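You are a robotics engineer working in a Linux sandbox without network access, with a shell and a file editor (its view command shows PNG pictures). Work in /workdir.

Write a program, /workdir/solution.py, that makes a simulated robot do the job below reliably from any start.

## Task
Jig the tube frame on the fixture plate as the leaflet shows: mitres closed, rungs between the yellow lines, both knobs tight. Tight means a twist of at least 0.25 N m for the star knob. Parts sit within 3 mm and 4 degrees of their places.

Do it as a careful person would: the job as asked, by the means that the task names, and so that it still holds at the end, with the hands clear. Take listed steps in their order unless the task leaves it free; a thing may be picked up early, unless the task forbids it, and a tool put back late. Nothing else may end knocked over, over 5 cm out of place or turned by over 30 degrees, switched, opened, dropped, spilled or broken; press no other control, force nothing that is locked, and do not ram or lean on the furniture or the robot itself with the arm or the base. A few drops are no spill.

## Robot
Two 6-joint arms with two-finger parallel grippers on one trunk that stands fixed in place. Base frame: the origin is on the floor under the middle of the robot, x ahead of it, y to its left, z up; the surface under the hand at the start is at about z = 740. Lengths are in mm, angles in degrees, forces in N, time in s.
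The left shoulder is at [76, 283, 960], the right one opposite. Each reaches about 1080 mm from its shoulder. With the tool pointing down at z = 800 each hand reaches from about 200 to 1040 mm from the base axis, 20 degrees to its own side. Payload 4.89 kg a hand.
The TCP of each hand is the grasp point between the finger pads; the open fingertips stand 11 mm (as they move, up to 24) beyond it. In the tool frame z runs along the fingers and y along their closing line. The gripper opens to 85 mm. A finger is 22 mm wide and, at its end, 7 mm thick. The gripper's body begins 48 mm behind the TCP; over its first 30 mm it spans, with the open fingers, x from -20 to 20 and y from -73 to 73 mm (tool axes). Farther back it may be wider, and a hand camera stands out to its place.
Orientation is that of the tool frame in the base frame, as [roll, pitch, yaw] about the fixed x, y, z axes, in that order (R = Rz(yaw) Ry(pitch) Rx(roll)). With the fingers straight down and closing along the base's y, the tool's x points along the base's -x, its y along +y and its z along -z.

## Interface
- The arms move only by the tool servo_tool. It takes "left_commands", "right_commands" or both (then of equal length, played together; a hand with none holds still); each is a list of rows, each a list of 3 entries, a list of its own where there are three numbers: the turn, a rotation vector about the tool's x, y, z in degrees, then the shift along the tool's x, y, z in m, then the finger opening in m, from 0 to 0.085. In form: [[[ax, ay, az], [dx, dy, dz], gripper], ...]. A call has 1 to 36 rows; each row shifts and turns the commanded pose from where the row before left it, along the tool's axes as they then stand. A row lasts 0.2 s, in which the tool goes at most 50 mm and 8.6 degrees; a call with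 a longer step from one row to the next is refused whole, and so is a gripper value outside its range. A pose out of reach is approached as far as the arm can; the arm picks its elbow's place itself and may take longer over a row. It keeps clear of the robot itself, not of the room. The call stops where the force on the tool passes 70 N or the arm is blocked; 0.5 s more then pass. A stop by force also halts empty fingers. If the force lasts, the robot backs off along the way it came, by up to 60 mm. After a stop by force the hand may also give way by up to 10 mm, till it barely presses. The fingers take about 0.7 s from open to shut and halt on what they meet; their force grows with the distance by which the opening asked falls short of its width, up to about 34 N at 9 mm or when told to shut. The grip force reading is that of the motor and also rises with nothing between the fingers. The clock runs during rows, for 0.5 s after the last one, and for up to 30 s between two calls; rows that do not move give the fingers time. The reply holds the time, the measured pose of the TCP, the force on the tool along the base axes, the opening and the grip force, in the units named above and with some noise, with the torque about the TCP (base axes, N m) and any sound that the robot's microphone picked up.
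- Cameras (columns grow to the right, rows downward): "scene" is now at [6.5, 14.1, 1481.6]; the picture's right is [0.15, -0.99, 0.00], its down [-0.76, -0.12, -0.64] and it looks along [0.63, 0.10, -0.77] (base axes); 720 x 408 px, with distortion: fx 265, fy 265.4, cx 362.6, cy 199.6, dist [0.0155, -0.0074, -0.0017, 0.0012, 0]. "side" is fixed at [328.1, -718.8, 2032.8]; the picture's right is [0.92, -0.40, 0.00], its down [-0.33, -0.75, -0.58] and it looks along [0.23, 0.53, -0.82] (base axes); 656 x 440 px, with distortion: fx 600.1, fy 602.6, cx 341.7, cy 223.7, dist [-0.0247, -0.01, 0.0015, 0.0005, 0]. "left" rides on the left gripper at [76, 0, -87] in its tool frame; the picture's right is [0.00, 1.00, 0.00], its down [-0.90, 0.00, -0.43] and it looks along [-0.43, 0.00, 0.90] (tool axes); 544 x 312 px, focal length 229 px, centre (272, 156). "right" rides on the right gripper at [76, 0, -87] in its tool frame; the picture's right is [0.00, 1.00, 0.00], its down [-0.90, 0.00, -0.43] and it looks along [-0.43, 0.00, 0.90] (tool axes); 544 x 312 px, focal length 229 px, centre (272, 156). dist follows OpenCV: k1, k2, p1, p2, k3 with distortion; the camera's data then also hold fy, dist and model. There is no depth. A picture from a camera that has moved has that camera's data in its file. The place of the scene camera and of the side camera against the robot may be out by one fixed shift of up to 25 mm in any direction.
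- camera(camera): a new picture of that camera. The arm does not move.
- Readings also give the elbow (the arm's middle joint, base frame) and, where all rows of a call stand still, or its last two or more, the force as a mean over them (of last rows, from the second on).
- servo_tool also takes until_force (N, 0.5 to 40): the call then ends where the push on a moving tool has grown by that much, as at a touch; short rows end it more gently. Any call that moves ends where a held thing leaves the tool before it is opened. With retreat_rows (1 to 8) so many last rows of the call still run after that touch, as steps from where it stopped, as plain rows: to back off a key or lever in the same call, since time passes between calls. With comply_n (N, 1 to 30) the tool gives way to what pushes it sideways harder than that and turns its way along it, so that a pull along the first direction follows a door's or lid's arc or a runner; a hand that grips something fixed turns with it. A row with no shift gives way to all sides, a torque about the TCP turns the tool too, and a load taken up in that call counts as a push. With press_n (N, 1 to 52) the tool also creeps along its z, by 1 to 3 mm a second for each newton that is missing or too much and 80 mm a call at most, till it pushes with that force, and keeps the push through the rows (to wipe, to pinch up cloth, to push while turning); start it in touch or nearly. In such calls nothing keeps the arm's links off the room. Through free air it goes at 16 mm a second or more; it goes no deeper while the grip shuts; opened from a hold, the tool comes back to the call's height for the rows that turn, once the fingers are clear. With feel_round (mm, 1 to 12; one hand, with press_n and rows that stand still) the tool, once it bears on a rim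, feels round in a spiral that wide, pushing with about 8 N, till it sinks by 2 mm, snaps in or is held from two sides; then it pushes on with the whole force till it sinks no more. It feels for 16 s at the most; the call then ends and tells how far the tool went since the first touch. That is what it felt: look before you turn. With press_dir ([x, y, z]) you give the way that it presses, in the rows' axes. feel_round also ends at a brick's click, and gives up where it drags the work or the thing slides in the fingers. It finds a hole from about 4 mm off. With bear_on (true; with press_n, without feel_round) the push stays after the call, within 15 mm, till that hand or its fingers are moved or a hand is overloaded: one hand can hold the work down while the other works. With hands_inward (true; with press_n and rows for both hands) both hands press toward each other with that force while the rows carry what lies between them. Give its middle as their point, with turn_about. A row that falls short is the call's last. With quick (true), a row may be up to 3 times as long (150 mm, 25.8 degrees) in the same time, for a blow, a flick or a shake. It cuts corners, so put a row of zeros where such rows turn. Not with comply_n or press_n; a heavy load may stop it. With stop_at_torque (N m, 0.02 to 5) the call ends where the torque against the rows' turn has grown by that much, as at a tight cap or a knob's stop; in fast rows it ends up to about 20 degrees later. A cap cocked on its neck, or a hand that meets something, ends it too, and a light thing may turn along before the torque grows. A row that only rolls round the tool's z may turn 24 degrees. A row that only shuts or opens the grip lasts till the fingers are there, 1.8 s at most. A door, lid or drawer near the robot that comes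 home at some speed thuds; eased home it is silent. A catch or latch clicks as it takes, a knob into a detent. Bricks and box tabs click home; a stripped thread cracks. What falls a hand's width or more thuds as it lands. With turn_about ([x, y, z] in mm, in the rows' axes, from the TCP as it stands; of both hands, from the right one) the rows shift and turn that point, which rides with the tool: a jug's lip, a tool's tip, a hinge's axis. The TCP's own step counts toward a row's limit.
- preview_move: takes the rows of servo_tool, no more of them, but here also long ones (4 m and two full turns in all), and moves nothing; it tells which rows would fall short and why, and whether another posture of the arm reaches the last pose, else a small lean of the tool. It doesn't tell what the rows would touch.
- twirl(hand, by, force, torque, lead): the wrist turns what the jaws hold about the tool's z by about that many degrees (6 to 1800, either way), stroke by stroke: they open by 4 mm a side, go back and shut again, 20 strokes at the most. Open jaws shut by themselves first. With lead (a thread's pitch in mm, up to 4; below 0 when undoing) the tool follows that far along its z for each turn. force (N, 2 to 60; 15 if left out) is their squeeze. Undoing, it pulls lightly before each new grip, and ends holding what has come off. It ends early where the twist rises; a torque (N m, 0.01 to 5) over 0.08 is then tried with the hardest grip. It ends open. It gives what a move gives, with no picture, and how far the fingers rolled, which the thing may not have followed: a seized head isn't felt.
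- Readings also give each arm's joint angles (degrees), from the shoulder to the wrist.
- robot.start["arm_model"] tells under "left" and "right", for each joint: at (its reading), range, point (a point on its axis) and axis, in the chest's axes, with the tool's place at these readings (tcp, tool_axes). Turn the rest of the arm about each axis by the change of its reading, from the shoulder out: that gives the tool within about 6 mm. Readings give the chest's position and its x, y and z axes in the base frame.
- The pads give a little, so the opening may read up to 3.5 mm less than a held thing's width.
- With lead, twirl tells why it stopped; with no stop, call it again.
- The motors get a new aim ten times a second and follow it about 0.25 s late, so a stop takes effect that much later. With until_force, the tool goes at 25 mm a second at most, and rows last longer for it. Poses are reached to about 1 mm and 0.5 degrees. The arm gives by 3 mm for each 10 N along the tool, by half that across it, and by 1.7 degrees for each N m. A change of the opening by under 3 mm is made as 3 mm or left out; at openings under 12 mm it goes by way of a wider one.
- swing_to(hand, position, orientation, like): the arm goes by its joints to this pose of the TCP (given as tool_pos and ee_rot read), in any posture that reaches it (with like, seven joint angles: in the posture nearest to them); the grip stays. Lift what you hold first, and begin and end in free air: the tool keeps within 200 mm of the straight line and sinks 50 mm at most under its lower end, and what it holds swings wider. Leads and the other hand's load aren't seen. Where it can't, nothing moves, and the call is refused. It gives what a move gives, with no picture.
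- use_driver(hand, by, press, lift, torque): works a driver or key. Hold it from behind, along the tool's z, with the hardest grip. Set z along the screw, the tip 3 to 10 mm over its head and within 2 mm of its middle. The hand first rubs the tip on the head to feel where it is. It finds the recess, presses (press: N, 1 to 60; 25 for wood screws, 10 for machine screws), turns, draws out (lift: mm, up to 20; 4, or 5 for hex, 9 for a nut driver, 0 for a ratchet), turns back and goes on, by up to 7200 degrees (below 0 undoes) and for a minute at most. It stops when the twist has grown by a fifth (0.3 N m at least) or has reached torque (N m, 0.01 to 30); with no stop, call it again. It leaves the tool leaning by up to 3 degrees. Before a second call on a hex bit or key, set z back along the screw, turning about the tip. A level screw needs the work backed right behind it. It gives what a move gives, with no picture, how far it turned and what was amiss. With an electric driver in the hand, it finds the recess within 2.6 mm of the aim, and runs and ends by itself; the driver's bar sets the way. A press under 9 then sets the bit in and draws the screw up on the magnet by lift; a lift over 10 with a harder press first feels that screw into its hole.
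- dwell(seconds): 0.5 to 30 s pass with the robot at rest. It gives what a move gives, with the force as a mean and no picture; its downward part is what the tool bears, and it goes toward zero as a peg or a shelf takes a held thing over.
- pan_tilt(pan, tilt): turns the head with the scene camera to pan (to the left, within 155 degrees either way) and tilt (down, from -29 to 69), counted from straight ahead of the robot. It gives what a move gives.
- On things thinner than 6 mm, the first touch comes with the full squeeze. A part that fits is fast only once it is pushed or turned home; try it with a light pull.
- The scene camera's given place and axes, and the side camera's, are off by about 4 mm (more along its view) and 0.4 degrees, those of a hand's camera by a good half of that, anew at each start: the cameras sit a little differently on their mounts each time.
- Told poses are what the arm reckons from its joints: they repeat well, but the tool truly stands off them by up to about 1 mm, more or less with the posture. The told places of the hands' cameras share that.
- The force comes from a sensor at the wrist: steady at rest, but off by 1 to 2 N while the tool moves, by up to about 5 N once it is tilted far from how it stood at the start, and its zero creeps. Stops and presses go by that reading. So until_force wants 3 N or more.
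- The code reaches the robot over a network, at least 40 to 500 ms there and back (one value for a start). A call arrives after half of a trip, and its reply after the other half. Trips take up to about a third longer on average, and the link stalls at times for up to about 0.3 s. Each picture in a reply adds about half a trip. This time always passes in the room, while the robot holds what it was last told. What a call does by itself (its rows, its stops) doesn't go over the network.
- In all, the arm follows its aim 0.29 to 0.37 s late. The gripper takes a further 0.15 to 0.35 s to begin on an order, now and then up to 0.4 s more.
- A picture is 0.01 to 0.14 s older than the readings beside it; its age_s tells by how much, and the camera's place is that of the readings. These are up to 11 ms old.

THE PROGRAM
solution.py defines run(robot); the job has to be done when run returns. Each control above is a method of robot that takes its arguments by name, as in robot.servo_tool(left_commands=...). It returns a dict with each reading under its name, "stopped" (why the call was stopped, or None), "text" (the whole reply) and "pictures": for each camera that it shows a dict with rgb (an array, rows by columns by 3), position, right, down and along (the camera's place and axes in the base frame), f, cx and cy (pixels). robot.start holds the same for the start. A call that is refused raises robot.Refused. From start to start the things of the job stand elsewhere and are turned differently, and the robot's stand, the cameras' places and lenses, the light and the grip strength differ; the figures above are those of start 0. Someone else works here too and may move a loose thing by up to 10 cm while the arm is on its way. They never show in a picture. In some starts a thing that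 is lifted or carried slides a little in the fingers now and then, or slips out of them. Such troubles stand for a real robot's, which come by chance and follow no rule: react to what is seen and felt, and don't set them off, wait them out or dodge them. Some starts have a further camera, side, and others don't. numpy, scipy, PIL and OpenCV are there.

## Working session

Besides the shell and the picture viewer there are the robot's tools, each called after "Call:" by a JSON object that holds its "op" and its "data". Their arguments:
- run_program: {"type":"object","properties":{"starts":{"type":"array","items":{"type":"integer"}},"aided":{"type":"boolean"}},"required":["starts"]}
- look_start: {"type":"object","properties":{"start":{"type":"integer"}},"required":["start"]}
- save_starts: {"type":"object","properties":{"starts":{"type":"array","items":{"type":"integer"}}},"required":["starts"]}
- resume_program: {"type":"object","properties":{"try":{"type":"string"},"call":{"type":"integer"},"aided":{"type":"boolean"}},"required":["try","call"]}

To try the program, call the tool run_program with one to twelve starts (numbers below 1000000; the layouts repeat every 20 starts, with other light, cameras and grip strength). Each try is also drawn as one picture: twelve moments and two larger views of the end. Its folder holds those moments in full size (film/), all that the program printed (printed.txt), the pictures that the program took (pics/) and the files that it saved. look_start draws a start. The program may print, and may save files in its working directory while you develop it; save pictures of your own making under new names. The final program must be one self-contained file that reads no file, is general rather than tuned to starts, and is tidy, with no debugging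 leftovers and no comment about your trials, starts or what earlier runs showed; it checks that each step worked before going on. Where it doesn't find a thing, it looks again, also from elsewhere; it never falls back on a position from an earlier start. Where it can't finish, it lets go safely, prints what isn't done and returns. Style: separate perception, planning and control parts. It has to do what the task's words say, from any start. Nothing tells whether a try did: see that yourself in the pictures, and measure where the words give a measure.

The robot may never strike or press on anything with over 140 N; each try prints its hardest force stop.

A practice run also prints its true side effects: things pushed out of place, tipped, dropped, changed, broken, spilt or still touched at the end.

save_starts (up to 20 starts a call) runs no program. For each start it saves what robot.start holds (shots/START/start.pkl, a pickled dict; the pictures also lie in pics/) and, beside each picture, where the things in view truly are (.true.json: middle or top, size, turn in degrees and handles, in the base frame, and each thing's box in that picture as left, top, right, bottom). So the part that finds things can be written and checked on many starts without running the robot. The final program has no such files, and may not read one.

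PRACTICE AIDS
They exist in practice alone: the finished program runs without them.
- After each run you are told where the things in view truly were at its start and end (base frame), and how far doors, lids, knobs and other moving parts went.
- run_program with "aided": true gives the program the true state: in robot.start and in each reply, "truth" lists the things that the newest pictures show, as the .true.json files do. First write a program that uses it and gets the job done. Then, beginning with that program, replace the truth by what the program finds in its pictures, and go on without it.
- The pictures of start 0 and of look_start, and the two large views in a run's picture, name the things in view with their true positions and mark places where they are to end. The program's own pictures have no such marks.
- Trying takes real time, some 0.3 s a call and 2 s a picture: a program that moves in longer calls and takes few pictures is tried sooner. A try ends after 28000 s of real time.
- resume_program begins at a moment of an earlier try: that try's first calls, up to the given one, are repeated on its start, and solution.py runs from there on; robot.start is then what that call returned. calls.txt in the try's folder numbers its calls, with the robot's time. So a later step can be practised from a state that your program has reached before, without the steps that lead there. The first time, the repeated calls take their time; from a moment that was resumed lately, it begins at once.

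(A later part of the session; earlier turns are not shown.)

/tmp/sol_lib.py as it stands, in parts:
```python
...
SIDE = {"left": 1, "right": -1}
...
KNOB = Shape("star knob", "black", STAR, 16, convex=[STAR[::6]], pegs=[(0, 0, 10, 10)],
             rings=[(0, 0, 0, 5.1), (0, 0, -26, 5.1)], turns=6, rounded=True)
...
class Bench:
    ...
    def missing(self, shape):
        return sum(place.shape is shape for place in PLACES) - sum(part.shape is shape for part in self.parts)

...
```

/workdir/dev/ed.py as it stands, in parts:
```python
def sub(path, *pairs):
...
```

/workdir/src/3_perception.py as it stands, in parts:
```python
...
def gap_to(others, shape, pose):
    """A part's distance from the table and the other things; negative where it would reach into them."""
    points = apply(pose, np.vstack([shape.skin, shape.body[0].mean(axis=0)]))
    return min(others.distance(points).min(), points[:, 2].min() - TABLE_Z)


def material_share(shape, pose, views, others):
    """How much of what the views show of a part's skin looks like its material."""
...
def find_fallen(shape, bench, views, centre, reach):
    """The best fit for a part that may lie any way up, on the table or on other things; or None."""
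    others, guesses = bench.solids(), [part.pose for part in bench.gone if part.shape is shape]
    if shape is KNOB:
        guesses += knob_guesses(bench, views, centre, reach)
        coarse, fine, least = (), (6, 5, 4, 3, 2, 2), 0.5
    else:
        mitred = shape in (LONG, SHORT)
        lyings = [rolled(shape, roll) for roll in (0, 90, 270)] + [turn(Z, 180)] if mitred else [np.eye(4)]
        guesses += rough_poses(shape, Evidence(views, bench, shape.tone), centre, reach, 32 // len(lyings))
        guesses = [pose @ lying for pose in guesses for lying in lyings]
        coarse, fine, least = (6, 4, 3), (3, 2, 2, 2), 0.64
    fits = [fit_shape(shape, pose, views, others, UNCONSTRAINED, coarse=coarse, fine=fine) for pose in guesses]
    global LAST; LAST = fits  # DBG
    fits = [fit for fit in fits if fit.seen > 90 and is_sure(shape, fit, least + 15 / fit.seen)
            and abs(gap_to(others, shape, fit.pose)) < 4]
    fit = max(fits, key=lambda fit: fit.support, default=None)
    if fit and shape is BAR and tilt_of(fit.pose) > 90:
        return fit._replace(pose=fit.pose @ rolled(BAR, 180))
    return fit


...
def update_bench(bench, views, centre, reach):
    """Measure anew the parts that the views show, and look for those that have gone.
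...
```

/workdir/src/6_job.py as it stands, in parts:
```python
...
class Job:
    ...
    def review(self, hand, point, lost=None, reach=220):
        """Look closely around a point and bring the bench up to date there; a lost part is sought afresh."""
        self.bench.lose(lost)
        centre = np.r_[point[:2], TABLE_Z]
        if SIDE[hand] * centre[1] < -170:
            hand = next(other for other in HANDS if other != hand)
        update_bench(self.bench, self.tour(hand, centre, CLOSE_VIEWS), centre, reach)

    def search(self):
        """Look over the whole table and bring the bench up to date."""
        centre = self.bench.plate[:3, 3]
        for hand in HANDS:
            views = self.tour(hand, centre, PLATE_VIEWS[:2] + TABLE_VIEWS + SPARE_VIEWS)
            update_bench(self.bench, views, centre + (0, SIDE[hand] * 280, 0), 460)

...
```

```bash
cd /workdir && cat src/4_planning.py
```

```text
# =============================================================================
# Planning: reach, clearance, grasps and routes
# =============================================================================

Grip = namedtuple("Grip", "width depth steepest seating other")
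Grasp = namedtuple("Grasp", "tool held width opening cost seats")
Leg = namedtuple("Leg", "part hand grasp target place cost")
Drag = namedtuple("Drag", "part hand tool offset cost")


def from_either_end(*offsets):
    return [(sign * offset, 0, yaw) for offset in offsets for sign, yaw in ((-1, 0), (1, 180))]


# Holds are (x, y, yaw) on the part, best first. From a seating hold the camera sees the part's holes, or looks
# straight down on its end.
GRIPS = {
    STOP: Grip(24, 17, 24, [(28, 0, 0), (0, 28, 90), (34, 0, 0), (0, 34, 90)],
               [(30, 0, 180), (0, 30, 270), (42, 0, 0), (0, 42, 90), (42, 0, 180), (0, 42, 270)]),
    LONG: Grip(25, 20, 0, from_either_end(66), from_either_end(0, 30, -30, -60)),
    SHORT: Grip(25, 14, 0, from_either_end(-4), from_either_end(22, -22, 42, -42)),
    RUNG: Grip(25, 16, 0, from_either_end(-19), from_either_end(0, 20, 40, -40)),
    BAR: Grip(26, 10, 16, from_either_end(5, 18), from_either_end(-15, 35, -35, 55)),
    KNOB: Grip(39, 15, 0, [(0, 0, yaw) for yaw in range(0, 360, 30)], [])}

# Ways into the fit, as (x, y, z, tilt) of the part's underside from its place. A long tube or a rung goes in with
# one end first and is pushed toward that end, which makes room for the other. A short tube slides in from
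# outside over the stops, so that its mitres centre it.
WAYS_IN = {
    STOP: [(0, 0, 14, 0)],
    LONG: [(-3, -3, 32, 2), (-3, -3, 20, 2), (0.6, -3, 20, 2), (0.6, -3, 13, 0), (0, -3, 13, 0)],
    SHORT: [(0, 4, 30, 0), (0, 4, 22.5, 0), (0, -0.3, 22.5, 0)],
    RUNG: [(-3, 0, 34, 4.5), (-3, 0, 25, 4.5), (0.8, 0, 25, 4.5), (0.8, 0, 19, 0), (0, 0, 19, 0)],
    BAR: [(0, 0, 25, 0)],
    KNOB: [(0, 0, 13, 0)]}

# How far across its place a tube is pushed once it is down: a long one out against the stops, a short one in,
# which closes its mitres.
SNUG = {LONG: 4.0, SHORT: -1.2}

# How a fallen part can be set down on its way back to upright. The first ones end upright: a tube or bar that lay
# on its side is let go so far over that it tips the rest of the way.
UPRIGHT, TIPPING, ON_SIDE, ON_BACK = [np.eye(4)], [turn(X, 33), turn(X, -33)], [turn(X, 90), turn(X, -90)], [turn(X, 180)]
RESTS = {STOP: (UPRIGHT, [turn(X, 90), turn(Y, -90)], ON_BACK),
         KNOB: (UPRIGHT, [turn(X, 90) @ turn(Z, yaw) for yaw in range(0, 360, 30)], ON_BACK),
         LONG: (TIPPING, ON_SIDE), SHORT: (TIPPING, ON_SIDE), BAR: (TIPPING, ON_SIDE), RUNG: ([],)}

# Where a part is aimed, from its measured place, at each try to seat it.
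NUDGES = ((0, 0), (0, 0), (0.8, 0), (-0.8, 0), (0, 0.8), (0, -0.8))

LOOK_HEIGHT = 75.0
STEEPEST_LEAN = 60.0
FARTHEST_ACROSS = 300.0
CARRY_GAP = 14.0
CARRY_DROOP = 0.1


class Kinematics:
    """Reach and wrist roll of one arm, from the joint model that the robot gives."""

    def __init__(self, start, hand):
        model = start["arm_model"][hand]
        points, axes = np.array(model["point"]), np.array(model["axis"])
        across = unit(axes[1])
        self.base = points[0] + start["chest position"]
        self.span = sum(np.linalg.norm(np.cross(points[b] - points[a], across)) for a, b in ((1, 3), (3, 4)))
        self.offset = (points[5] - points[0]) @ across
        self.link = abs((points[6] - points[5]) @ axes[5])
        self.tool = abs((np.array(model["tcp"]) - points[5]) @ axes[6])

    def wrist(self, pose):
        """The wrist's distance from the shoulder, the angle of the last joint and the height of the forearm's end."""
        wrist = pose[:3, 3] - self.tool * pose[:3, 2] - self.base
        bearing = np.arctan2(wrist[1], wrist[0]) - np.arcsin(np.clip(self.offset / np.hypot(*wrist[:2]), -1, 1))
        across = np.array([-np.sin(bearing), np.cos(bearing), 0])
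        axis = unit(np.cross(pose[:3, 2], across))
        return (np.linalg.norm(wrist - self.link * axis - self.offset * across),
                np.degrees(np.arctan2(axis @ pose[:3, 1], -axis @ pose[:3, 0])),
                self.base[2] + wrist[2] - self.link * axis[2] - TABLE_Z)

    def slack(self, pose):
        """How far the pose is from the arm's limits, in mm of stretch; negative out of reach."""
        stretch, roll, height = self.wrist(pose)
        return min(stretch - 230, self.span - 7 - stretch, 2 * (170 - abs(roll)), 2 * (height - 130))

    def within_reach(self, pose):
        """The pose, drawn toward the shoulder as far as that is needed."""
        while self.wrist(pose)[0] > self.span - 9:
            pose = shift(*(5 * unit((self.base - pose[:3, 3]) * (1, 1, 0.2)))) @ pose
        return pose

    def line(self, start, goal, step, angle=8.2):
        """Poses on a straight line that swing about the vertical the way the wrist allows."""
        change = goal[:3, :3] @ start[:3, :3].T
        swing = np.degrees(np.arctan2(change[1, 0] - change[0, 1], change[0, 0] + change[1, 1]))
        lean = Rotation.from_matrix(turn(Z, -swing)[:3, :3] @ change).as_rotvec(degrees=True)
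        travel = goal[:3, 3] - start[:3, 3]

        def at(share):
            pose = turn(Z, share * swing) @ turn(lean, share) @ start
            pose[:3, 3] = start[:3, 3] + share * travel
            return pose

        rolls = [self.wrist(at(share))[1] for share in np.linspace(0, 1, 5)]
        if np.abs(np.diff(rolls)).max() > 180:
            swing -= np.copysign(360, swing)
        count = int(max(np.linalg.norm(travel) / step, np.hypot(swing, np.linalg.norm(lean)) / angle)) + 1
        return [at(share) for share in np.arange(1, count + 1) / count]


@lru_cache(maxsize=None)
def grasps_of(shape):
    """The ways to grip a part, cheapest first. Poses are the tool's in the part's frame."""
    grip, grasps = GRIPS[shape], []
    for rank, (x, y, yaw) in enumerate(grip.seating + grip.other):
        for pitch in (0, 8, -8, 16, 24, 32, 40):
            depth = grip.depth - 11 * abs(np.sin(np.radians(pitch)))
            lead = 0.35 * depth * np.tan(np.radians(pitch))
            tip = apply(flat_pose(x, y, -depth, yaw), (lead, 0, 0))
            held = hand_pose(tip, yaw, pitch) @ shift(z=-tip_reach(grip.width))
            own = shape.solids.distance(apply(held, hand_skin(grip.width + 8))).min()
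            if own < 2.5:
                continue
            seats = rank < len(grip.seating) and abs(pitch) <= grip.steepest
            for roll in (0, 5, -5, 10, -10):
                lift = 22 * abs(np.sin(np.radians(roll)))
                tool = hand_pose(tip + lift * Z, yaw, pitch, roll) @ shift(z=-tip_reach(grip.width))
                for spare, price in ((18, 0), (12, 1), (7, 3)):
                    cost = rank // 2 * (shape is not KNOB) + abs(pitch) / 5 + abs(roll) * grip.depth / 20 + price
                    grasps.append(Grasp(tool, held, grip.width, grip.width + spare, cost, seats and not roll))
    return sorted(grasps, key=lambda grasp: grasp.cost)


@lru_cache(maxsize=None)
def turning_grasps_of(shape):
    """The ways to grip a part that lies on its side or its back."""
    width, pitches, middle = GRIPS[shape].width, range(-180, 180, 15), -shape.depth / 2
    if shape is KNOB:
        holds = [(hand_pose((0, 0, middle), yaw, pitch) @ shift(aside, 0, beyond), width, price)
                 for yaw, pitch in product(range(0, 360, 30), pitches)
                 for aside, beyond, price in ((0, 6, 0), (0, -2, 2), (7, -2, 4), (-7, -2, 4))]
        holds += [(hand_pose((0, 0, -shape.depth - 5), yaw, pitch) @ shift(z=2), 20, 5)
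                  for yaw, pitch in product(range(0, 360, 30), pitches)]
        holds += [(hand_pose(shape.middle, yaw, 90) @ turn(Z, end) @ shift(z=4), shape.height, 6)
                  for yaw, end in product(range(0, 360, 15), (90, -90))]
    elif shape is STOP:
        holds = [(hand_pose((x, y, middle), yaw + end, pitch) @ shift(z=beyond), width, price)
                 for x, y, yaw in ((32, 0, 0), (0, 32, 90), (48, 0, 0), (0, 48, 90))
                 for end, pitch in product((0, 180), pitches) for beyond, price in ((6, 0), (-2, 2))]
    else:
        height = shape.outline[:, 1].max() + middle - 8
        holds = [(rolled(shape, roll) @ hand_pose((x, y, height), yaw), shape.depth, 0)
                 for roll in (90, -90) for x, y, yaw in from_either_end(0, 25, -25)]
    grasps = []
    for tip, width, price in holds:
        tool = tip @ shift(z=-tip_reach(width))
        if shape.solids.distance(apply(tool, hand_skin(width + 8))).min() > 1.5:
            grasps += [Grasp(tool, tool, width, width + spare, price + extra, False) for spare, extra in ((18, 0), (10, 2))]
    return grasps


def backed_off(tool):
    """The pose from which the hand looks at what it grips with the tool's pose."""
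    return raised(tool @ shift(z=-30), LOOK_HEIGHT - 30)


def way_in(shape, target):
    """The part's poses on its way into the fit."""
    underside = shift(z=-shape.height)
    return [target @ shift(x, y, z) @ underside @ turn(Y, tilt) @ inverse(underside) for x, y, z, tilt in WAYS_IN[shape]]


def fingertips_on(point, yaw, pitch):
    """The tool pose that sets the lowest edge of the shut fingertips on the point."""
    return hand_pose(point, yaw, pitch) @ shift(-11 * np.sign(pitch), 0, -tip_reach(0))


def carried_skin(shape, in_hand):
    """Points on a held part in the tool frame, with room for its ends to droop."""
    lever = np.linalg.norm(shape.skin[:, :2] - inverse(in_hand)[:2, 3], axis=1)
    return apply(in_hand, np.vstack([shape.skin, shape.skin - np.outer(CARRY_DROOP * lever, Z)]))


class Planner:
    """Chooses parts, hands, grasps and routes."""

    def __init__(self, bench, kinematics):
        self.bench, self.kinematics = bench, kinematics
        self.failures = Counter()

    def note_failure(self, leg):
        self.failures[leg.part.shape, leg.hand, leg.grasp.held.tobytes()] += 1

    def strain(self, hand, tool):
        """A price for working near the arm's limits; None where the tool can't come down on this pose."""
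        if tilt_of(tool) < 180 - STEEPEST_LEAN or SIDE[hand] * tool[1, 3] < -FARTHEST_ACROSS:
            return None
        slack = min(self.kinematics[hand].slack(pose) for pose in (tool, backed_off(tool)))
        return None if slack < 0 else 3 * np.exp(-slack / 15) + (self.kinematics[hand].wrist(tool)[1] / 300) ** 2

    def has_room(self, tool, openings, part, margin):
        points = np.vstack([apply(tool, hand_skin(opening)) for opening in openings])
        return points[:, 2].min() > TABLE_Z + 0.8 and self.bench.clearance(points, part) > margin

    def picks(self, part, pose, grasps, margin=3.0):
        """Each (cost, hand, grasp) that can take the part at this pose, with one opening for each hold."""
        taken = set()
        for grasp in grasps:
            if id(grasp.tool) in taken:
                continue
            tool = pose @ grasp.tool
            strains = {hand: self.strain(hand, tool) for hand in HANDS}
            if any(strain is not None for strain in strains.values()):
                if self.has_room(tool, (grasp.opening, grasp.width), part, margin):
                    taken.add(id(grasp.tool))
                    for hand, strain in strains.items():
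                        if strain is not None:
                            failures = self.failures[part.shape, hand, grasp.held.tobytes()]
                            yield grasp.cost + strain + 2 * failures, hand, grasp

    def put_cost(self, part, hand, tool, width):
        """The price of letting the part go with the tool at this pose; None where that can't be done."""
        strain = self.strain(hand, tool)
        return strain if strain is not None and self.has_room(tool, (width + 8,), part, 1.5) else None

    def can_seat(self, leg, in_hand):
        """Whether the part can still be seated as it lies in the fingers; a knob has to turn about the tool's axis."""
        if leg.part.shape is KNOB:
            middle = apply(in_hand, KNOB.middle)
            if np.hypot(*middle[:2]) > 2.5 or tilt_of(in_hand @ leg.grasp.held) > 3:
                return False
        return self.put_cost(leg.part, leg.hand, leg.target @ inverse(in_hand), leg.grasp.width) is not None

    def direct(self, part, pose, place):
        """The best leg that takes the part from this pose to its place, or None."""
        best = None
        for cost, hand, grasp in self.picks(part, pose, [grasp for grasp in grasps_of(part.shape) if grasp.seats]):
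            if best and grasp.cost >= best.cost:
                break
            for target in self.bench.targets(place):
                extra = self.put_cost(part, hand, target @ grasp.held, grasp.width)
                if extra is not None and (best is None or cost + extra < best.cost):
                    best = Leg(part, hand, grasp, target, place, cost + extra)
        return best

    def free_spots(self, part, rest=np.eye(4)):
        """Poses for the part on the free table before the plate, nearest to the middle first."""
        shape = part.shape
        lying = rest @ shift(*-shape.middle)
        height = TABLE_Z - apply(lying, shape.corners)[:, 2].min()
        for y in (0, -90, 90, -180, 180, -270, 270):
            for yaw in np.arange(0, 360 / (shape.turns if tilt_of(rest) == 0 else 1), 30):
                pose = flat_pose(self.bench.plate[0, 3] - 215, y, height, yaw) @ lying
                if self.bench.clearance(apply(pose, shape.skin), part) > 22:
                    yield pose

    def staged(self, part, place):
        """The best leg that sets the part down where a second leg can take it to its place, or None."""
        picks = sorted(self.picks(part, part.pose, grasps_of(part.shape)), key=lambda pick: pick[0])
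        best, tried = None, 0
        for spot in self.free_spots(part) if picks else ():
            onward = self.direct(part, spot, place)
            for cost, hand, grasp in picks if onward else ():
                if best and cost + onward.cost >= best.cost:
                    break
                extra = self.put_cost(part, hand, spot @ grasp.held, grasp.width)
                if extra is not None and (best is None or cost + extra + onward.cost < best.cost):
                    best = Leg(part, hand, grasp, spot, None, cost + extra + onward.cost)
            tried += best is not None
            if tried > 8:
                break
        return best

    def righting(self, part, pose=None, most_legs=3):
        """The first of the fewest legs that stand a fallen part upright again, or None."""
        pose = part.pose if pose is None else pose
        picks = list(self.picks(part, pose, turning_grasps_of(part.shape), margin=1.5))

        def lean(tool):
            return (180 - tilt_of(tool)) ** 2 / 300

        def legs(rests):
            """The best leg to each of some free spots, the cheapest first."""
            found = []
            for spot in [spot for rest in rests for spot in islice(self.free_spots(part, rest), 12)] if picks else ():
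                options = sorted((Leg(part, hand, grasp, spot, None, cost + lean(pose @ grasp.tool) + lean(spot @ grasp.held))
                                  for cost, hand, grasp in picks), key=lambda leg: leg.cost)
                for leg in options:
                    extra = self.put_cost(part, leg.hand, raised(spot, 3 * (rests is TIPPING)) @ leg.grasp.held, leg.grasp.width)
                    if extra is not None:
                        found.append(leg._replace(cost=leg.cost + extra))
                        break
            return sorted(found, key=lambda leg: leg.cost)

        upright, *between = RESTS[part.shape]
        finishing = legs(upright)
        if finishing or most_legs == 1:
            return next(iter(finishing), None)
        halfway = [leg for rests in between for leg in legs(rests)[:3]]
        return next((leg for count in range(1, most_legs) for leg in halfway if self.righting(part, leg.target, count)), None)

    def resting_spot(self, part, hand, in_hand, width):
        """A free spot where the hand can set down what it holds, or None."""
        return next((spot for spot in self.free_spots(part)
                     if self.put_cost(part, hand, raised(spot, 8) @ inverse(in_hand), width) is not None), None)

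    def drag(self, part):
        """A slide under the fingertips that brings the part to where it can be gripped, or None."""
        skin = apply(part.pose, part.shape.skin)
        room = min(self.bench.clearance(skin, part) - 1, 8)
        grasps = grasps_of(part.shape) if tilt_of(part.pose) < 45 else turning_grasps_of(part.shape)
        top = skin[np.argmin(np.linalg.norm(skin - (part.middle + 40 * Z), axis=1))]
        tools = [fingertips_on(top, yaw, pitch) for pitch in (0, 16, 32, 40) for yaw in (0, 45, -45, 90, -90)]
        for distance, yaw in product((40, 80, 120, 180), yaw_of(part.pose) + np.arange(0, 360, 45)):
            moves = [shift(*step * heading(yaw)) for step in range(0, distance + 1, 20)]
            if any(self.bench.clearance(apply(move, skin), part) < room for move in moves[1:]):
                continue
            if not self.bench.is_inside(apply(moves[-1], part.middle)):
                continue
            if not any(cost < 8 for cost, _, _ in self.picks(part, moves[-1] @ part.pose, grasps)):
                continue
            for tool, hand in product(tools, HANDS):
                if all(self.strain(hand, move @ tool) is not None and self.has_room(move @ tool, (0,), part, 3.0)
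                       for move in moves):
                    return Drag(part, hand, tool, distance * heading(yaw), distance)
        return None

    def clearing(self, part):
        """A step that takes a stray part off the plate, or None."""
        place = next(place for place in self.bench.open_places() if place.shape is part.shape)
        return self.staged(part, place) or self.righting(part) or self.drag(part)

    def next_step(self, place):
        """The next leg or drag toward filling the place, or None. Fallen parts are cleared first."""
        for part in self.bench.strays():
            if part.shape is not place.shape and (step := self.clearing(part)):
                return step
        loose = self.bench.loose(place.shape)
        plans = (lambda part: self.direct(part, part.pose, place), lambda part: self.staged(part, place))
        for parts, more in (([part for part in loose if not part.on_table], (self.righting, self.drag)), (loose, ())):
            for plan in plans + more:
                steps = [step for step in map(plan, parts) if step]
                if steps:
                    return min(steps, key=lambda step: step.cost)
        return next(filter(None, map(self.drag, loose)), None)

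    def lift_needed(self, pose, points, floor, part):
        """How far the pose has to be raised to keep the points over the floor and clear of all things."""
        points = apply(pose, points)
        lift = max(0.0, floor - points[:, 2].min())
        while (lack := CARRY_GAP - self.bench.clearance(points + lift * Z, part)) > 0:
            lift += max(lack, 4.0)
        return lift

    def route(self, hand, start, goal, opening, part=None, in_hand=None):
        """Waypoints that keep just clear of the things below, so that a slip ends in a short fall; or None."""
        kinematics, points = self.kinematics[hand], hand_skin(round(opening))
        floor = TABLE_Z + 60
        if part is not None:
            skin = carried_skin(part.shape, in_hand)
            points, floor = np.vstack([points, skin]), TABLE_Z + 22 - 0.7 * CARRY_DROOP * part.shape.radius
        routes = []
        for detour in (0, 90, 200):
            drawn = [shift(*(detour * unit((kinematics.base - pose[:3, 3]) * (1, 1, 0)))) @ pose for pose in (start, goal)]
            corners = [start, *drawn, goal] if detour else [start, goal]
            poses = [start] + [pose for a, b in zip(corners, corners[1:]) for pose in kinematics.line(a, b, 22)]
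            lifts = np.array([self.lift_needed(pose, points, floor, part) for pose in poses])
            apart = np.abs(np.subtract.outer(np.arange(len(poses)), np.arange(len(poses))))
            lifts = (lifts - 12 * np.maximum(apart - 1, 0)).max(axis=1)
            poses = [kinematics.within_reach(raised(pose, lift)) for pose, lift in zip(poses, lifts)]
            if all(kinematics.slack(pose) > -4 and self.bench.clearance(apply(pose, points), part) > CARRY_GAP / 2
                   for pose in poses[1:]):
                routes.append((lifts.max() + detour / 4, poses + [goal]))
                if lifts.max() < 110:
                    break
        return min(routes, key=lambda route: route[0])[1] if routes else None
```

```bash
cd /workdir && cat src/5_control.py src/6_job.py
```

```text
# =============================================================================
# Control: one arm with its gripper and camera
# =============================================================================

MAX_ROWS = 36
FULL_OPENING = 85.0
KNOB_TORQUE = 0.45
KNOB_LEAD = 1.5


class Trouble(Exception):
    """A step didn't work out; the job looks again and tries anew."""


class Stuck(Exception):
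    """The job can't go on."""


class Arm:
    """Moves one arm by absolute poses, and keeps its latest readings and what it holds."""

    def __init__(self, robot, hand):
        self.robot, self.hand = robot, hand
        self.kinematics = Kinematics(robot.start, hand)
        self.mount, self.wood = np.zeros(7), None
        self.part = self.in_hand = self.grip_width = None
        self.opening = FULL_OPENING
        self._read(robot.start)
        self.command = self.pose

    def _read(self, reply):
        self.pose = shift(*reply[self.hand + "_tool_pos"])
        self.pose[:3, :3] = Rotation.from_euler("xyz", reply[self.hand + "_ee_rot"], degrees=True).as_matrix()
        self.width, self.stopped = reply[self.hand + "_width"], reply["stopped"]
        self.force, self.torque, self.text = np.array(reply[self.hand + "_force"]), np.array(reply[self.hand + "_wrist_torque"]), reply["text"]  # DBG
        if self.stopped:
            self.command = self.pose
        if self.part:
            self.part.pose = self.pose @ self.in_hand
            if "left the tool" in (self.stopped or "") or self.width < self.grip_width - 7:
                name, self.part = self.part.shape.name, None
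                raise Trouble(f"the {name} has left the fingers")

    def play(self, poses, **guard):
        """Send one row for each pose. Returns whether the guard ended them; any other stop is a trouble."""
        for first in range(0, len(poses), MAX_ROWS):
            rows, command = [], self.command
            for pose in poses[first:first + MAX_ROWS]:
                twist = pose_twist(inverse(command) @ pose).round(5)
                rows.append([twist[3:].tolist(), (twist[:3] / 1000).tolist(), self.opening / 1000])
                command = pose
            reply = self.robot.servo_tool(**{self.hand + "_commands": rows}, **guard)
            self.command = command
            self._read(reply)
            if self.stopped and not guard:
                raise Trouble(self.stopped)
            if self.stopped:
                return True
        return False

    def move(self, *goals, step=45.0, rest=0, **guard):
        """Go through the goals on straight lines, then stand still for some rows."""
        poses = [self.command]
        for goal in goals:
            poses += self.kinematics.line(poses[-1], goal, step)
        return self.play(poses[1:] + poses[-1:] * rest, **guard)

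    def arrive(self, *goals, step=45.0):
        """Go through the goals and see that the last one is reached; on a long way small errors add up."""
        self.move(*goals, step=step, rest=1)
        for _ in range(2):
            error = pose_twist(inverse(self.pose) @ goals[-1])
            if np.linalg.norm(error[:3]) < 5 and np.linalg.norm(error[3:]) < 2.5:
                return
            print("    short", error)  # DBG
            self.command = self.pose
            self.move(goals[-1], rest=1, until_force=15)
        self.command = self.pose
        raise Trouble("the arm has fallen short")

    def settle(self, goal):
        """Go to the goal, then take out the error that the readings show, in the arm's smallest steps."""
        self.move(goal, step=20, rest=1)
        for gain in (1.0, 0.9, 0.75, 0.65):
            along = np.round((goal - self.pose)[:3, 3] * 0.95 * gain)
            about = np.round(pose_twist(goal @ inverse(self.pose))[3:] * 1.7 * gain) / 2
            if along.any() or about.any():
                print("    settle by", (goal - self.pose)[:3, 3], pose_twist(goal @ inverse(self.pose))[3:])  # DBG
                point = self.command[:3, 3]
                self.move(shift(*(point + along)) @ turn(about, 1.0) @ shift(*-point) @ self.command, rest=1)
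        print("    settle", (goal - self.pose)[:3, 3], pose_twist(goal @ inverse(self.pose))[3:])  # DBG

    def push(self, offset, force, step=4.0):
        """Shift by the offset until the force is met. Returns whether it was met."""
        return self.move(shift(*offset) @ self.command, step=step, until_force=force)

    def feel_for_hole(self):
        """Feel round under a light push; then turn the held part back to how it stood."""
        before = self.part.pose
        self.play([self.command] * 2, press_n=8, feel_round=2)
        self.command = self.pose
        self.move(shift(*(self.part.pose - before)[:3, 3]) @ before @ inverse(self.in_hand), until_force=12)

    def wipe(self, offset, force):
        """Shift by the offset while pressing straight down."""
        down = inverse(self.command)[:3, :3] @ -Z
        self.move(shift(*offset) @ self.command, step=6, press_n=force, press_dir=down.tolist())
        self.command = self.pose

    def rise(self, height):
        self.move(self.kinematics.within_reach(raised(self.command, height)), rest=1)

    def set_opening(self, opening):
        self.opening = opening
        self.play([self.command])

    def release(self):
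        """Open the fingers a little and draw them back from the part."""
        self.part = None
        self.set_opening(self.grip_width + 9)
        self.move(self.command @ shift(z=-30), self.kinematics.within_reach(backed_off(self.command)), rest=1)

    def start_thread(self):
        """Give the held knob a short turn on its stud. Returns whether it then withstands a light pull."""
        self.move(raised(self.command, -0.7) @ turn(Z, 32), rest=1, stop_at_torque=KNOB_TORQUE)
        down, height = self.command, self.pose[2, 3]
        self.move(raised(down, 5), rest=2)
        print("    pull %.1f" % (self.pose[2, 3] - height), self.force)  # DBG
        if self.pose[2, 3] - height > 1.5:
            return False
        self.move(raised(down, 1))
        return True

    def screw_down(self):
        """Turn the knob on with a full grip. Returns whether the twist has reached the tightening torque."""
        slid = self.in_hand[2, 3] + GRIPS[KNOB].depth - tip_reach(self.grip_width)
        print("    slid %.1f" % slid)  # DBG
        self.part = None
        if slid > 2:
            self.set_opening(self.grip_width + 9)
            self.move(self.command @ shift(z=slid))
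        for _ in range(5):
            self._read(self.robot.twirl(hand=self.hand, by=1800, lead=KNOB_LEAD, torque=KNOB_TORQUE))
            self.command, self.opening = self.pose, self.width
            print('    twirl', self.pose[:3, 3], self.text.split('fingers rolled')[-1].replace('\n', ' '))  # DBG
            if self.stopped:
                return "torque asked" in self.stopped
        return False

    def look(self):
        reply = self.robot.camera(camera=self.hand)
        if self.hand + "_tool_pos" in reply:
            self._read(reply)
        view = View(reply["pictures"][self.hand], self.pose, self.width, self.wood)
        view.correct(self.mount)
        self.wood = view.wood
        return view


# =============================================================================
# The job
# =============================================================================

# Viewpoints of the left camera as (x, y, z, yaw, pitch) from what it looks at; the right one's are mirrored.
PLATE_VIEWS = ((-60, 40, 310, 0, -8), (-40, 130, 220, -80, 0), (-190, 60, 170, 0, 15), (-60, -10, 230, 80, -15))
TABLE_VIEWS = ((110, 120, 300, 0, 0), (60, 330, 320, -90, -12), (40, 520, 320, -90, -12), (-170, 330, 320, 0, -12),
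               (140, 380, 320, 0, -5))
SPARE_VIEWS = ((-260, 60, 300, 0, -12), (-260, 460, 300, 0, -12), (-20, 480, 300, 60, -5), (60, 220, 280, 0, 8))
CLOSE_VIEWS = ((-40, 0, 290, 0, -8), (-150, 0, 230, 0, 12), (-30, 110, 240, -75, 5), (-30, -90, 240, 70, 0))
HEAD_TURNS = ((0, 45), (30, 45), (-30, 45))
MOST_STEPS = 80
MOST_FAILURES_IN_A_ROW = 10


class Job:
    """Runs the steps, checks each of them, and looks again where one has failed."""

    def __init__(self, robot):
        self.robot = robot
        self.arms = {hand: Arm(robot, hand) for hand in HANDS}
        self.bench = Bench()
        self.planner = Planner(self.bench, {hand: arm.kinematics for hand, arm in self.arms.items()})
        self.step, self.failures, self.frame_checked = None, 0, False

    # ----- Getting about

    def travel(self, arm, goal):
        route = self.planner.route(arm.hand, arm.command, goal, max(arm.width, arm.opening), arm.part, arm.in_hand)
        if route is None:
            raise Trouble("there is no free way")
        arm.arrive(*(route if arm.part else route[::2] + route[-2:]), step=26 if arm.part else 49)

    def park(self, arm):
        rest = hand_pose((350, SIDE[arm.hand] * 680, 1060), 0)
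        if np.linalg.norm((arm.pose - rest)[:3, 3]) > 10:
            arm.opening = FULL_OPENING
            self.travel(arm, rest)

    def use(self, hand):
        """The arm of this hand, with the other one out of its way."""
        for arm in self.arms.values():
            if arm.hand != hand:
                self.park(arm)
        return self.arms[hand]

    # ----- Looking

    def tour(self, hand, centre, viewpoints):
        """A picture from each of the viewpoints that the hand can get to."""
        arm, side, views = self.use(hand), SIDE[hand], []
        arm.opening = FULL_OPENING
        for x, y, z, yaw, pitch in viewpoints:
            pose = arm.kinematics.within_reach(camera_pose(centre + (x, side * y, z), side * yaw, pitch))
            try:
                self.travel(arm, pose)
            except Trouble as trouble:
                print(f"On the way to a viewpoint: {trouble}.")
            else:
                views.append(arm.look())
        return views

    def find_plate(self):
        """The plate's pose: roughly from the head, turned elsewhere if need be, then from a hand."""
        for head in (None,) + HEAD_TURNS:
            if head:
                self.robot.pan_tilt(pan=head[0], tilt=head[1])
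            plate = guess_plate([View(self.robot.camera(camera="scene")["pictures"]["scene"])], (700, 0), 500)
            if plate is not None:
                plate = measure_plate(self.tour(HANDS[0], plate[:3, 3], PLATE_VIEWS[:1]), plate[:3, 3])
            if plate is not None:
                return plate
        raise Stuck("the fixture plate isn't in sight")

    def survey(self):
        """Calibrate the hand cameras on the plate, and find the leaflet and the parts."""
        for arm in self.arms.values():
            self.park(arm)
        plate, views = self.find_plate(), []
        for hand, arm in self.arms.items():
            close = self.tour(hand, plate[:3, 3], PLATE_VIEWS)
            if len(close) < 3:
                raise Trouble("there are too few views of the plate")
            arm.mount, plate = calibrate(close, plate)
            print(hand, arm.mount, plate[:3, 3])  # DBG
            views += close + self.tour(hand, plate[:3, 3], TABLE_VIEWS)
        leaflet = find_leaflet(views, plate)
        for hand in HANDS:
            if leaflet is None:
                leaflet = find_leaflet(views + self.tour(hand, plate[:3, 3], SPARE_VIEWS), plate)
        self.bench.furnish(plate, leaflet)
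        find_missing_parts(self.bench, views, apply(plate, (50, 0, 0)), 580, fallen=False)
        if any(map(self.bench.missing, PART_SHAPES)):
            self.search()

    def review(self, hand, point, lost=None, reach=220):
        """Look closely around a point and bring the bench up to date there; a lost part is sought afresh."""
        self.bench.lose(lost)
        centre = np.r_[point[:2], TABLE_Z]
        if SIDE[hand] * centre[1] < -170:
            hand = next(other for other in HANDS if other != hand)
        update_bench(self.bench, self.tour(hand, centre, CLOSE_VIEWS), centre, reach)

    def search(self):
        """Look over the whole table and bring the bench up to date."""
        centre = self.bench.plate[:3, 3]
        for hand in HANDS:
            views = self.tour(hand, centre, PLATE_VIEWS[:2] + TABLE_VIEWS + SPARE_VIEWS)
            update_bench(self.bench, views, centre + (0, SIDE[hand] * 280, 0), 460)

    # ----- Handling

    def take(self, arm, leg):
        """Measure the part from just above it, grip it and see that it is in the fingers."""
        part, grasp = leg.part, leg.grasp
        arm.opening = grasp.opening
        self.travel(arm, backed_off(part.pose @ grasp.tool))
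        fit = refit(part.shape, part.pose, [arm.look()], self.bench.solids(part))
        print("    confirm", pose_twist(inverse(part.pose) @ fit.pose)[[0, 1, 5]], "s%.2f w%.2f n%d" % fit[1:])  # DBG
        if is_sure(part.shape, fit):
            part.pose = fit.pose
        elif part.on_table or fit.support < 0.45:
            raise Trouble(f"the {part.shape.name} isn't where it was")
        tool = part.pose @ grasp.tool
        above = tool @ shift(z=-30)
        if not self.planner.has_room(tool, (grasp.opening,), part, 1.0):
            raise Trouble("there is no room for the fingers")
        arm.move(above, rest=1)
        try:
            if arm.move(tool @ inverse(arm.pose) @ arm.command, step=5, until_force=6):
                print("    met", pose_twist(inverse(tool) @ arm.pose), arm.force, arm.torque)  # DBG
                if (inverse(tool) @ arm.pose)[2, 3] < -3:
                    raise Trouble("the fingers met something")
                arm.move(raised(arm.command, 2))
            arm.set_opening(0)
            print("    closed w%.1f" % arm.width, arm.force, arm.torque, pose_twist(inverse(tool) @ arm.pose))  # DBG
            if abs(arm.width - grasp.width) > 4:
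                raise Trouble("the grip missed")
            view = arm.look()
            fits = [fit_held(part.shape, inverse(hold), view) for hold in (grasp.held, grasp.tool)]
            for fit in fits[:1]: print("    held0", pose_twist(inverse(arm.pose) @ fit.pose @ grasp.held), "s%.2f w%.2f n%d" % fit[1:])  # DBG
            if max(fit.support for fit in fits) < 0.5:
                raise Trouble(f"the {part.shape.name} isn't held as planned")
        except Trouble:
            arm.set_opening(grasp.opening)
            arm.move(above)
            raise
        arm.part, arm.in_hand, arm.grip_width = part, inverse(grasp.held), grasp.width

    def aim(self, arm, leg):
        """Hover over the place and measure part and plate in one picture. Returns the target as seen there."""
        shape = leg.part.shape
        tool = leg.target @ inverse(arm.in_hand)
        droop = leg.target[2, 3] - shape.height - apply(tool, carried_skin(shape, arm.in_hand))[:, 2].min()
        ahead = -unit(tool[:3, 0] * (1, 1, 0)) * (35 if shape.tone == "steel" else 0)
        self.travel(arm, arm.kinematics.within_reach(shift(*ahead) @ raised(tool, WAYS_IN[shape][0][2] + 8 + droop)))
        view = arm.look()
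        fit = fit_held(shape, arm.in_hand, view)
        print("    held1", pose_twist(inverse(view.tool) @ fit.pose @ leg.grasp.held), "s%.2f w%.2f n%d" % fit[1:], "w%.1f" % arm.width, arm.force, arm.torque)  # DBG
        if not is_sure(shape, fit):
            raise Trouble(f"the {shape.name} has shifted in the fingers")
        arm.in_hand, leg.part.pose = inverse(view.tool) @ fit.pose, fit.pose
        if not self.planner.can_seat(leg, arm.in_hand):
            raise Trouble(f"the {shape.name} needs a new grip")
        plate = register_plate(view, self.bench.plate, self.bench.solids_of_parts().grown(1.0))
        print("    plate", pose_twist(inverse(self.bench.plate) @ plate.pose), "s%.2f w%.2f n%d" % plate[1:])  # DBG
        return plate.pose @ inverse(self.bench.plate) @ leg.target if is_sure(PLATE, plate) else leg.target

    def lower(self, arm, target):
        """Bring the held part into its fit by touch. Returns whether it has gone down all the way."""
        shape, hold = arm.part.shape, inverse(arm.in_hand)
        first, *others = [pose @ hold for pose in way_in(shape, target)]
        arm.move(raised(first, 8), step=20)
        arm.settle(first)
        lag = arm.command @ inverse(first)
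        if others and arm.move(*[lag @ pose for pose in others], step=2, until_force=12):
            print("    way in blocked", pose_twist(inverse(target) @ arm.part.pose), arm.force, arm.torque)  # DBG
            return False

        def gap():
            return (arm.pose - target @ hold)[2, 3]

        arm.push(-(gap() + 4) * Z, 5, step=2)
        print("    stop gap %.1f" % gap(), pose_twist(inverse(target) @ arm.part.pose), arm.force, arm.torque)  # DBG
        if 2.5 < gap() < WAYS_IN[shape][0][2] - 5.5 and shape in (BAR, STOP):
            arm.push(-(gap() + 4) * Z, 14, step=2)
            print("    again gap %.1f" % gap(), pose_twist(inverse(target) @ arm.part.pose), arm.force, arm.torque)  # DBG
        if gap() > 2.5 and shape in (BAR, STOP):
            arm.feel_for_hole()
            print('    feel', [l for l in arm.text.split('\n') if not l.startswith(('left', 'right', 'chest', 'head', 'clock'))])  # DBG
            arm.push(-(gap() + 4) * Z, 5, step=2)
            print("    stop gap %.1f" % gap(), pose_twist(inverse(target) @ arm.part.pose), arm.force, arm.torque)  # DBG
        return gap() < 12 and arm.start_thread() if shape is KNOB else gap() < 2.5

    def seat(self, arm, leg):
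        shape = leg.part.shape
        for nudge in NUDGES:
            target = self.aim(arm, leg)
            if self.lower(arm, target @ shift(*nudge)):
                if shape in SNUG:
                    across = SNUG[shape] - (inverse(target) @ leg.part.pose)[1, 3]
                    arm.push(across * target[:3, 1] + 0.6 * Z, 4, step=1)
                    print("    snug", pose_twist(inverse(target) @ leg.part.pose), arm.force, arm.torque)  # DBG
                return
        raise Trouble(f"the {shape.name} doesn't go in")

    def set_down(self, arm, spot):
        """Stand the held part on the table by touch and let it go."""
        part = arm.part
        self.travel(arm, raised(spot, 20) @ inverse(arm.in_hand))
        arm.push(-26 * Z, 5)
        if tilt_of(spot) > 5:
            arm.move(raised(arm.command, 2))
        arm.release()
        part.pose = spot

    def transfer(self, arm, leg):
        """Take a part to a spot on the table or to its place, and see that it stays there."""
        part = leg.part
        self.take(arm, leg)
        if leg.place is None:
            self.set_down(arm, leg.target)
            if tilt_of(leg.target) > 5:
                self.review(arm.hand, part.middle, part)
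            return
        if not (self.bench.on_stud(part, leg.place) and arm.start_thread()):
            self.seat(arm, leg)
        if part.shape is KNOB:
            part.tight = arm.screw_down()
            arm.rise(LOOK_HEIGHT)
        else:
            arm.release()
        part.pose, view = leg.target, arm.look()
        tie_to_plate(self.bench, view)
        fit = fit_known(self.bench, part, [view])
        print("    seated", pose_twist(inverse(part.pose) @ fit.pose)[[0, 1, 5]], "s%.2f w%.2f n%d" % fit[1:])  # DBG
        if fit.support > 0.55:
            part.pose = fit.pose
            self.bench.note_seated()
        if part.place is None:
            raise Trouble("it needs a closer look")

    def drag(self, arm, drag):
        """Slide a part over the table under the fingertips, and find it again."""
        arm.opening = 0
        self.travel(arm, raised(drag.tool, 25))
        if not arm.push(-31 * Z, 4) or (arm.pose - drag.tool)[2, 3] > 6:
            raise Trouble(f"the {drag.part.shape.name} isn't under the fingertips")
        start = arm.pose
        arm.wipe(drag.offset, 5)
        drag.part.pose = shift(*(arm.pose - start)[:2, 3]) @ drag.part.pose
        arm.rise(LOOK_HEIGHT)
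        self.review(arm.hand, drag.part.middle)

    def let_go(self, arm):
        """Set down what the hand still holds, and take the hand up and away."""
        try:
            spot = arm.part and self.planner.resting_spot(arm.part, arm.hand, arm.in_hand, arm.grip_width)
            if spot is not None:
                self.set_down(arm, spot)
        except Trouble as trouble:
            print(f"While setting it down: {trouble}.")
        if arm.part:
            arm.push((TABLE_Z - apply(arm.part.pose, arm.part.shape.corners)[:, 2].min()) * Z, 5)
            arm.release()
        if arm.pose[2, 3] < TABLE_Z + 160:
            arm.rise(TABLE_Z + 170 - arm.pose[2, 3])

    # ----- The steps in their order

    def recover(self):
        """After a step that has failed: free the hand, and look where the part was last known to be."""
        arm, part = self.arms[self.step.hand], self.step.part
        self.let_go(arm)
        self.review(arm.hand, part.middle, None if part.tight else part)
        if self.failures % 4 == 0:
            self.search()
        self.step, self.frame_checked = None, False

    def advance(self, place):
        """Do one step toward filling the place."""
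        if self.bench.missing(place.shape):
            self.search()
        step = self.planner.next_step(place)
        if step is None:
            self.search()
            step = self.planner.next_step(place)
        if step is None:
            raise Stuck(f"no {place.shape.name} can be found and gripped")
        arm, self.step = self.use(step.hand), step
        print("[%d] %s: %s" % (self.robot.n, place.name, step.hand), ("direct" if step.place else "stage") + " cost %.1f" % step.cost if isinstance(step, Leg) else "drag %s" % step.offset, step.part.middle.round())  # DBG
        (self.transfer if isinstance(step, Leg) else self.drag)(arm, step)
        self.step = None
        if step.part.place:
            self.failures = 0

    def work(self):
        """Fill the places in the leaflet's order. The frame is checked as a whole before it is clamped, and after."""
        for _ in range(MOST_STEPS):
            try:
                if self.bench.plate is None:
                    self.survey()
                if self.step:
                    self.recover()
                places = self.bench.open_places()
                frame_is_laid = all(place.shape in (BAR, KNOB) for place in places)
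                if frame_is_laid and not self.frame_checked:
                    self.review(HANDS[1], self.bench.plate[:3, 3], reach=180)
                    self.frame_checked = True
                elif not places or self.failures >= MOST_FAILURES_IN_A_ROW:
                    return
                else:
                    self.frame_checked = frame_is_laid and len(places) > 1
                    self.advance(places[0])
            except (Trouble, self.robot.Refused) as trouble:
                print(f"Looking again, as {trouble}.")
                print("  TROUBLE", self.robot.n, self.step and (self.step.part.shape.name, self.step.part.middle.round()))  # DBG
                self.failures += 1
                if isinstance(self.step, Leg):
                    self.planner.note_failure(self.step)

    def withdraw(self):
        """Leave both hands empty and clear of the table."""
        for arm, action in product(self.arms.values(), (self.let_go, self.park)):
            try:
                action(arm)
            except (Trouble, self.robot.Refused) as trouble:
                print(f"While withdrawing: {trouble}.")


def run(robot):
    job = Job(robot)
    try:
        job.work()
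    except Stuck as reason:
        print(f"Stopped, as {reason}.")
    job.withdraw()
    undone = [place.name for place in job.bench.open_places()]
    print("Not done: " + ", ".join(undone) if undone else "The frame is jigged and both knobs are tight.")
```

```bash
cd /workdir && cat dev/ed.py && cat > /tmp/e1.py <<'EOF'
import sys; sys.path.insert(0,'/workdir/dev')
from ed import sub
sub('src/3_perception.py',
("""            and abs(gap_to(others, shape, fit.pose)) < 4]
""","""            and abs(gap_to(others, shape, fit.pose)) < 4 and material_share(shape, fit.pose, views, others) > 0.2]
"""))
sub('src/6_job.py',
("""        self.step, self.failures, self.frame_checked = None, 0, False
""","""        self.step, self.failures, self.searched, self.frame_checked = None, 0, False, False
"""),
("""            update_bench(self.bench, views, centre + (0, SIDE[hand] * 280, 0), 460)
""","""            update_bench(self.bench, views, centre + (0, SIDE[hand] * 280, 0), 460)
        self.searched = True
"""),
("""        self.review(arm.hand, part.middle, None if part.tight else part)
        if self.failures % 4 == 0:
            self.search()
        self.step, self.frame_checked = None, False
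""","""        self.review(arm.hand, part.middle, None if part.tight else part)
        self.step, self.searched, self.frame_checked = None, False, False
        if self.failures % 4 == 0:
            self.search()
"""),
("""        if self.bench.missing(place.shape):
            self.search()
        step""","""        if self.bench.missing(place.shape) and not self.searched:
            self.search()
        step"""),
("""            if max(fit.support for fit in fits) < 0.5:
""","""            stands_out = part.on_table or part.shape is not KNOB
            if stands_out and max(fit.support for fit in fits) < 0.5:
"""))
EOF
python3 /tmp/e1.py && ./build.sh dev && cat dev/t7.py
```

```text
def sub(path, *pairs):
    s=open(path).read()
    for a,b in pairs:
        if isinstance(a,tuple):
            i=s.index(a[0]); j=s.index(a[1],i) if a[1] else len(s); s=s[:i]+b+s[j:]
        else:
            assert a in s,(path,a); s=s.replace(a,b)
    open(path,'w').write(s)
1969 solution.py
# offline: replay reviews of a run.  t7.py run [calls]
from off import *
import sol_lib as S
def load(run):
    return pickle.load(open(f'runs/{run}/shots.pkl','rb'))
def bench_from(st):
    b=Bench(); b.furnish(st['plate'],st['leaflet'])
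    for name,pose,place in st['parts']:
        p=Part(next(s for s in PART_SHAPES if s.name==name),pose); p.place=next((q for q in PLACES if q.name==place),None); b.parts.append(p)
    return b
def views_of(D,n,k=4):
    V=[]
    for d in [d for d in D['shots'] if d['call']>n][:k]:
        v=mkview(d,d['wood']); v.correct(d['mount']); V.append(v)
    return V,[t for d in D['shots'] if n<d['call']<=V[-1].call for t in d['truth']]
if __name__=='__main__':
  run=sys.argv[1]; D=load(run); calls=[int(c) for c in sys.argv[2:]]; S.VERBOSE=len(calls)==1; ims=[]
  for n,st in D['states'].items():
    if 'review' not in st or (calls and n not in calls): continue
    b=bench_from(st); point=st['review'][1]; V,T=views_of(D,n)
    if not any(b.missing(s) for s in PART_SHAPES): b.parts.remove(min(b.parts,key=lambda p:np.linalg.norm(p.middle-point)))
    for v in V: tie_to_plate(b,v)
    for sh in filter(b.missing,PART_SHAPES):
        t=time.time(); f=find_fallen(sh,b,V,np.r_[point[:2],740],220)
        known=[p.middle for p in b.parts if p.shape is sh]
        tt={tuple(x['centre'])+(x['tilt'],) for x in T if x['name']==NAMES[sh] and all(np.linalg.norm(k-x['centre'])>8 for k in known)}
        print(run,n,sh.name,f and (apply(f.pose,sh.middle).round(),round(tilt_of(f.pose)),'s%.2f e%.2f n%d'%f[1:]),'true',tt,'%.0fs'%(time.time()-t),flush=True)
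        if calls: ims+=[draw(v,[(sh,f.pose)] if f else [],1.5) for v in V]
  if ims: mont(ims,'pics/a.png',2)
```

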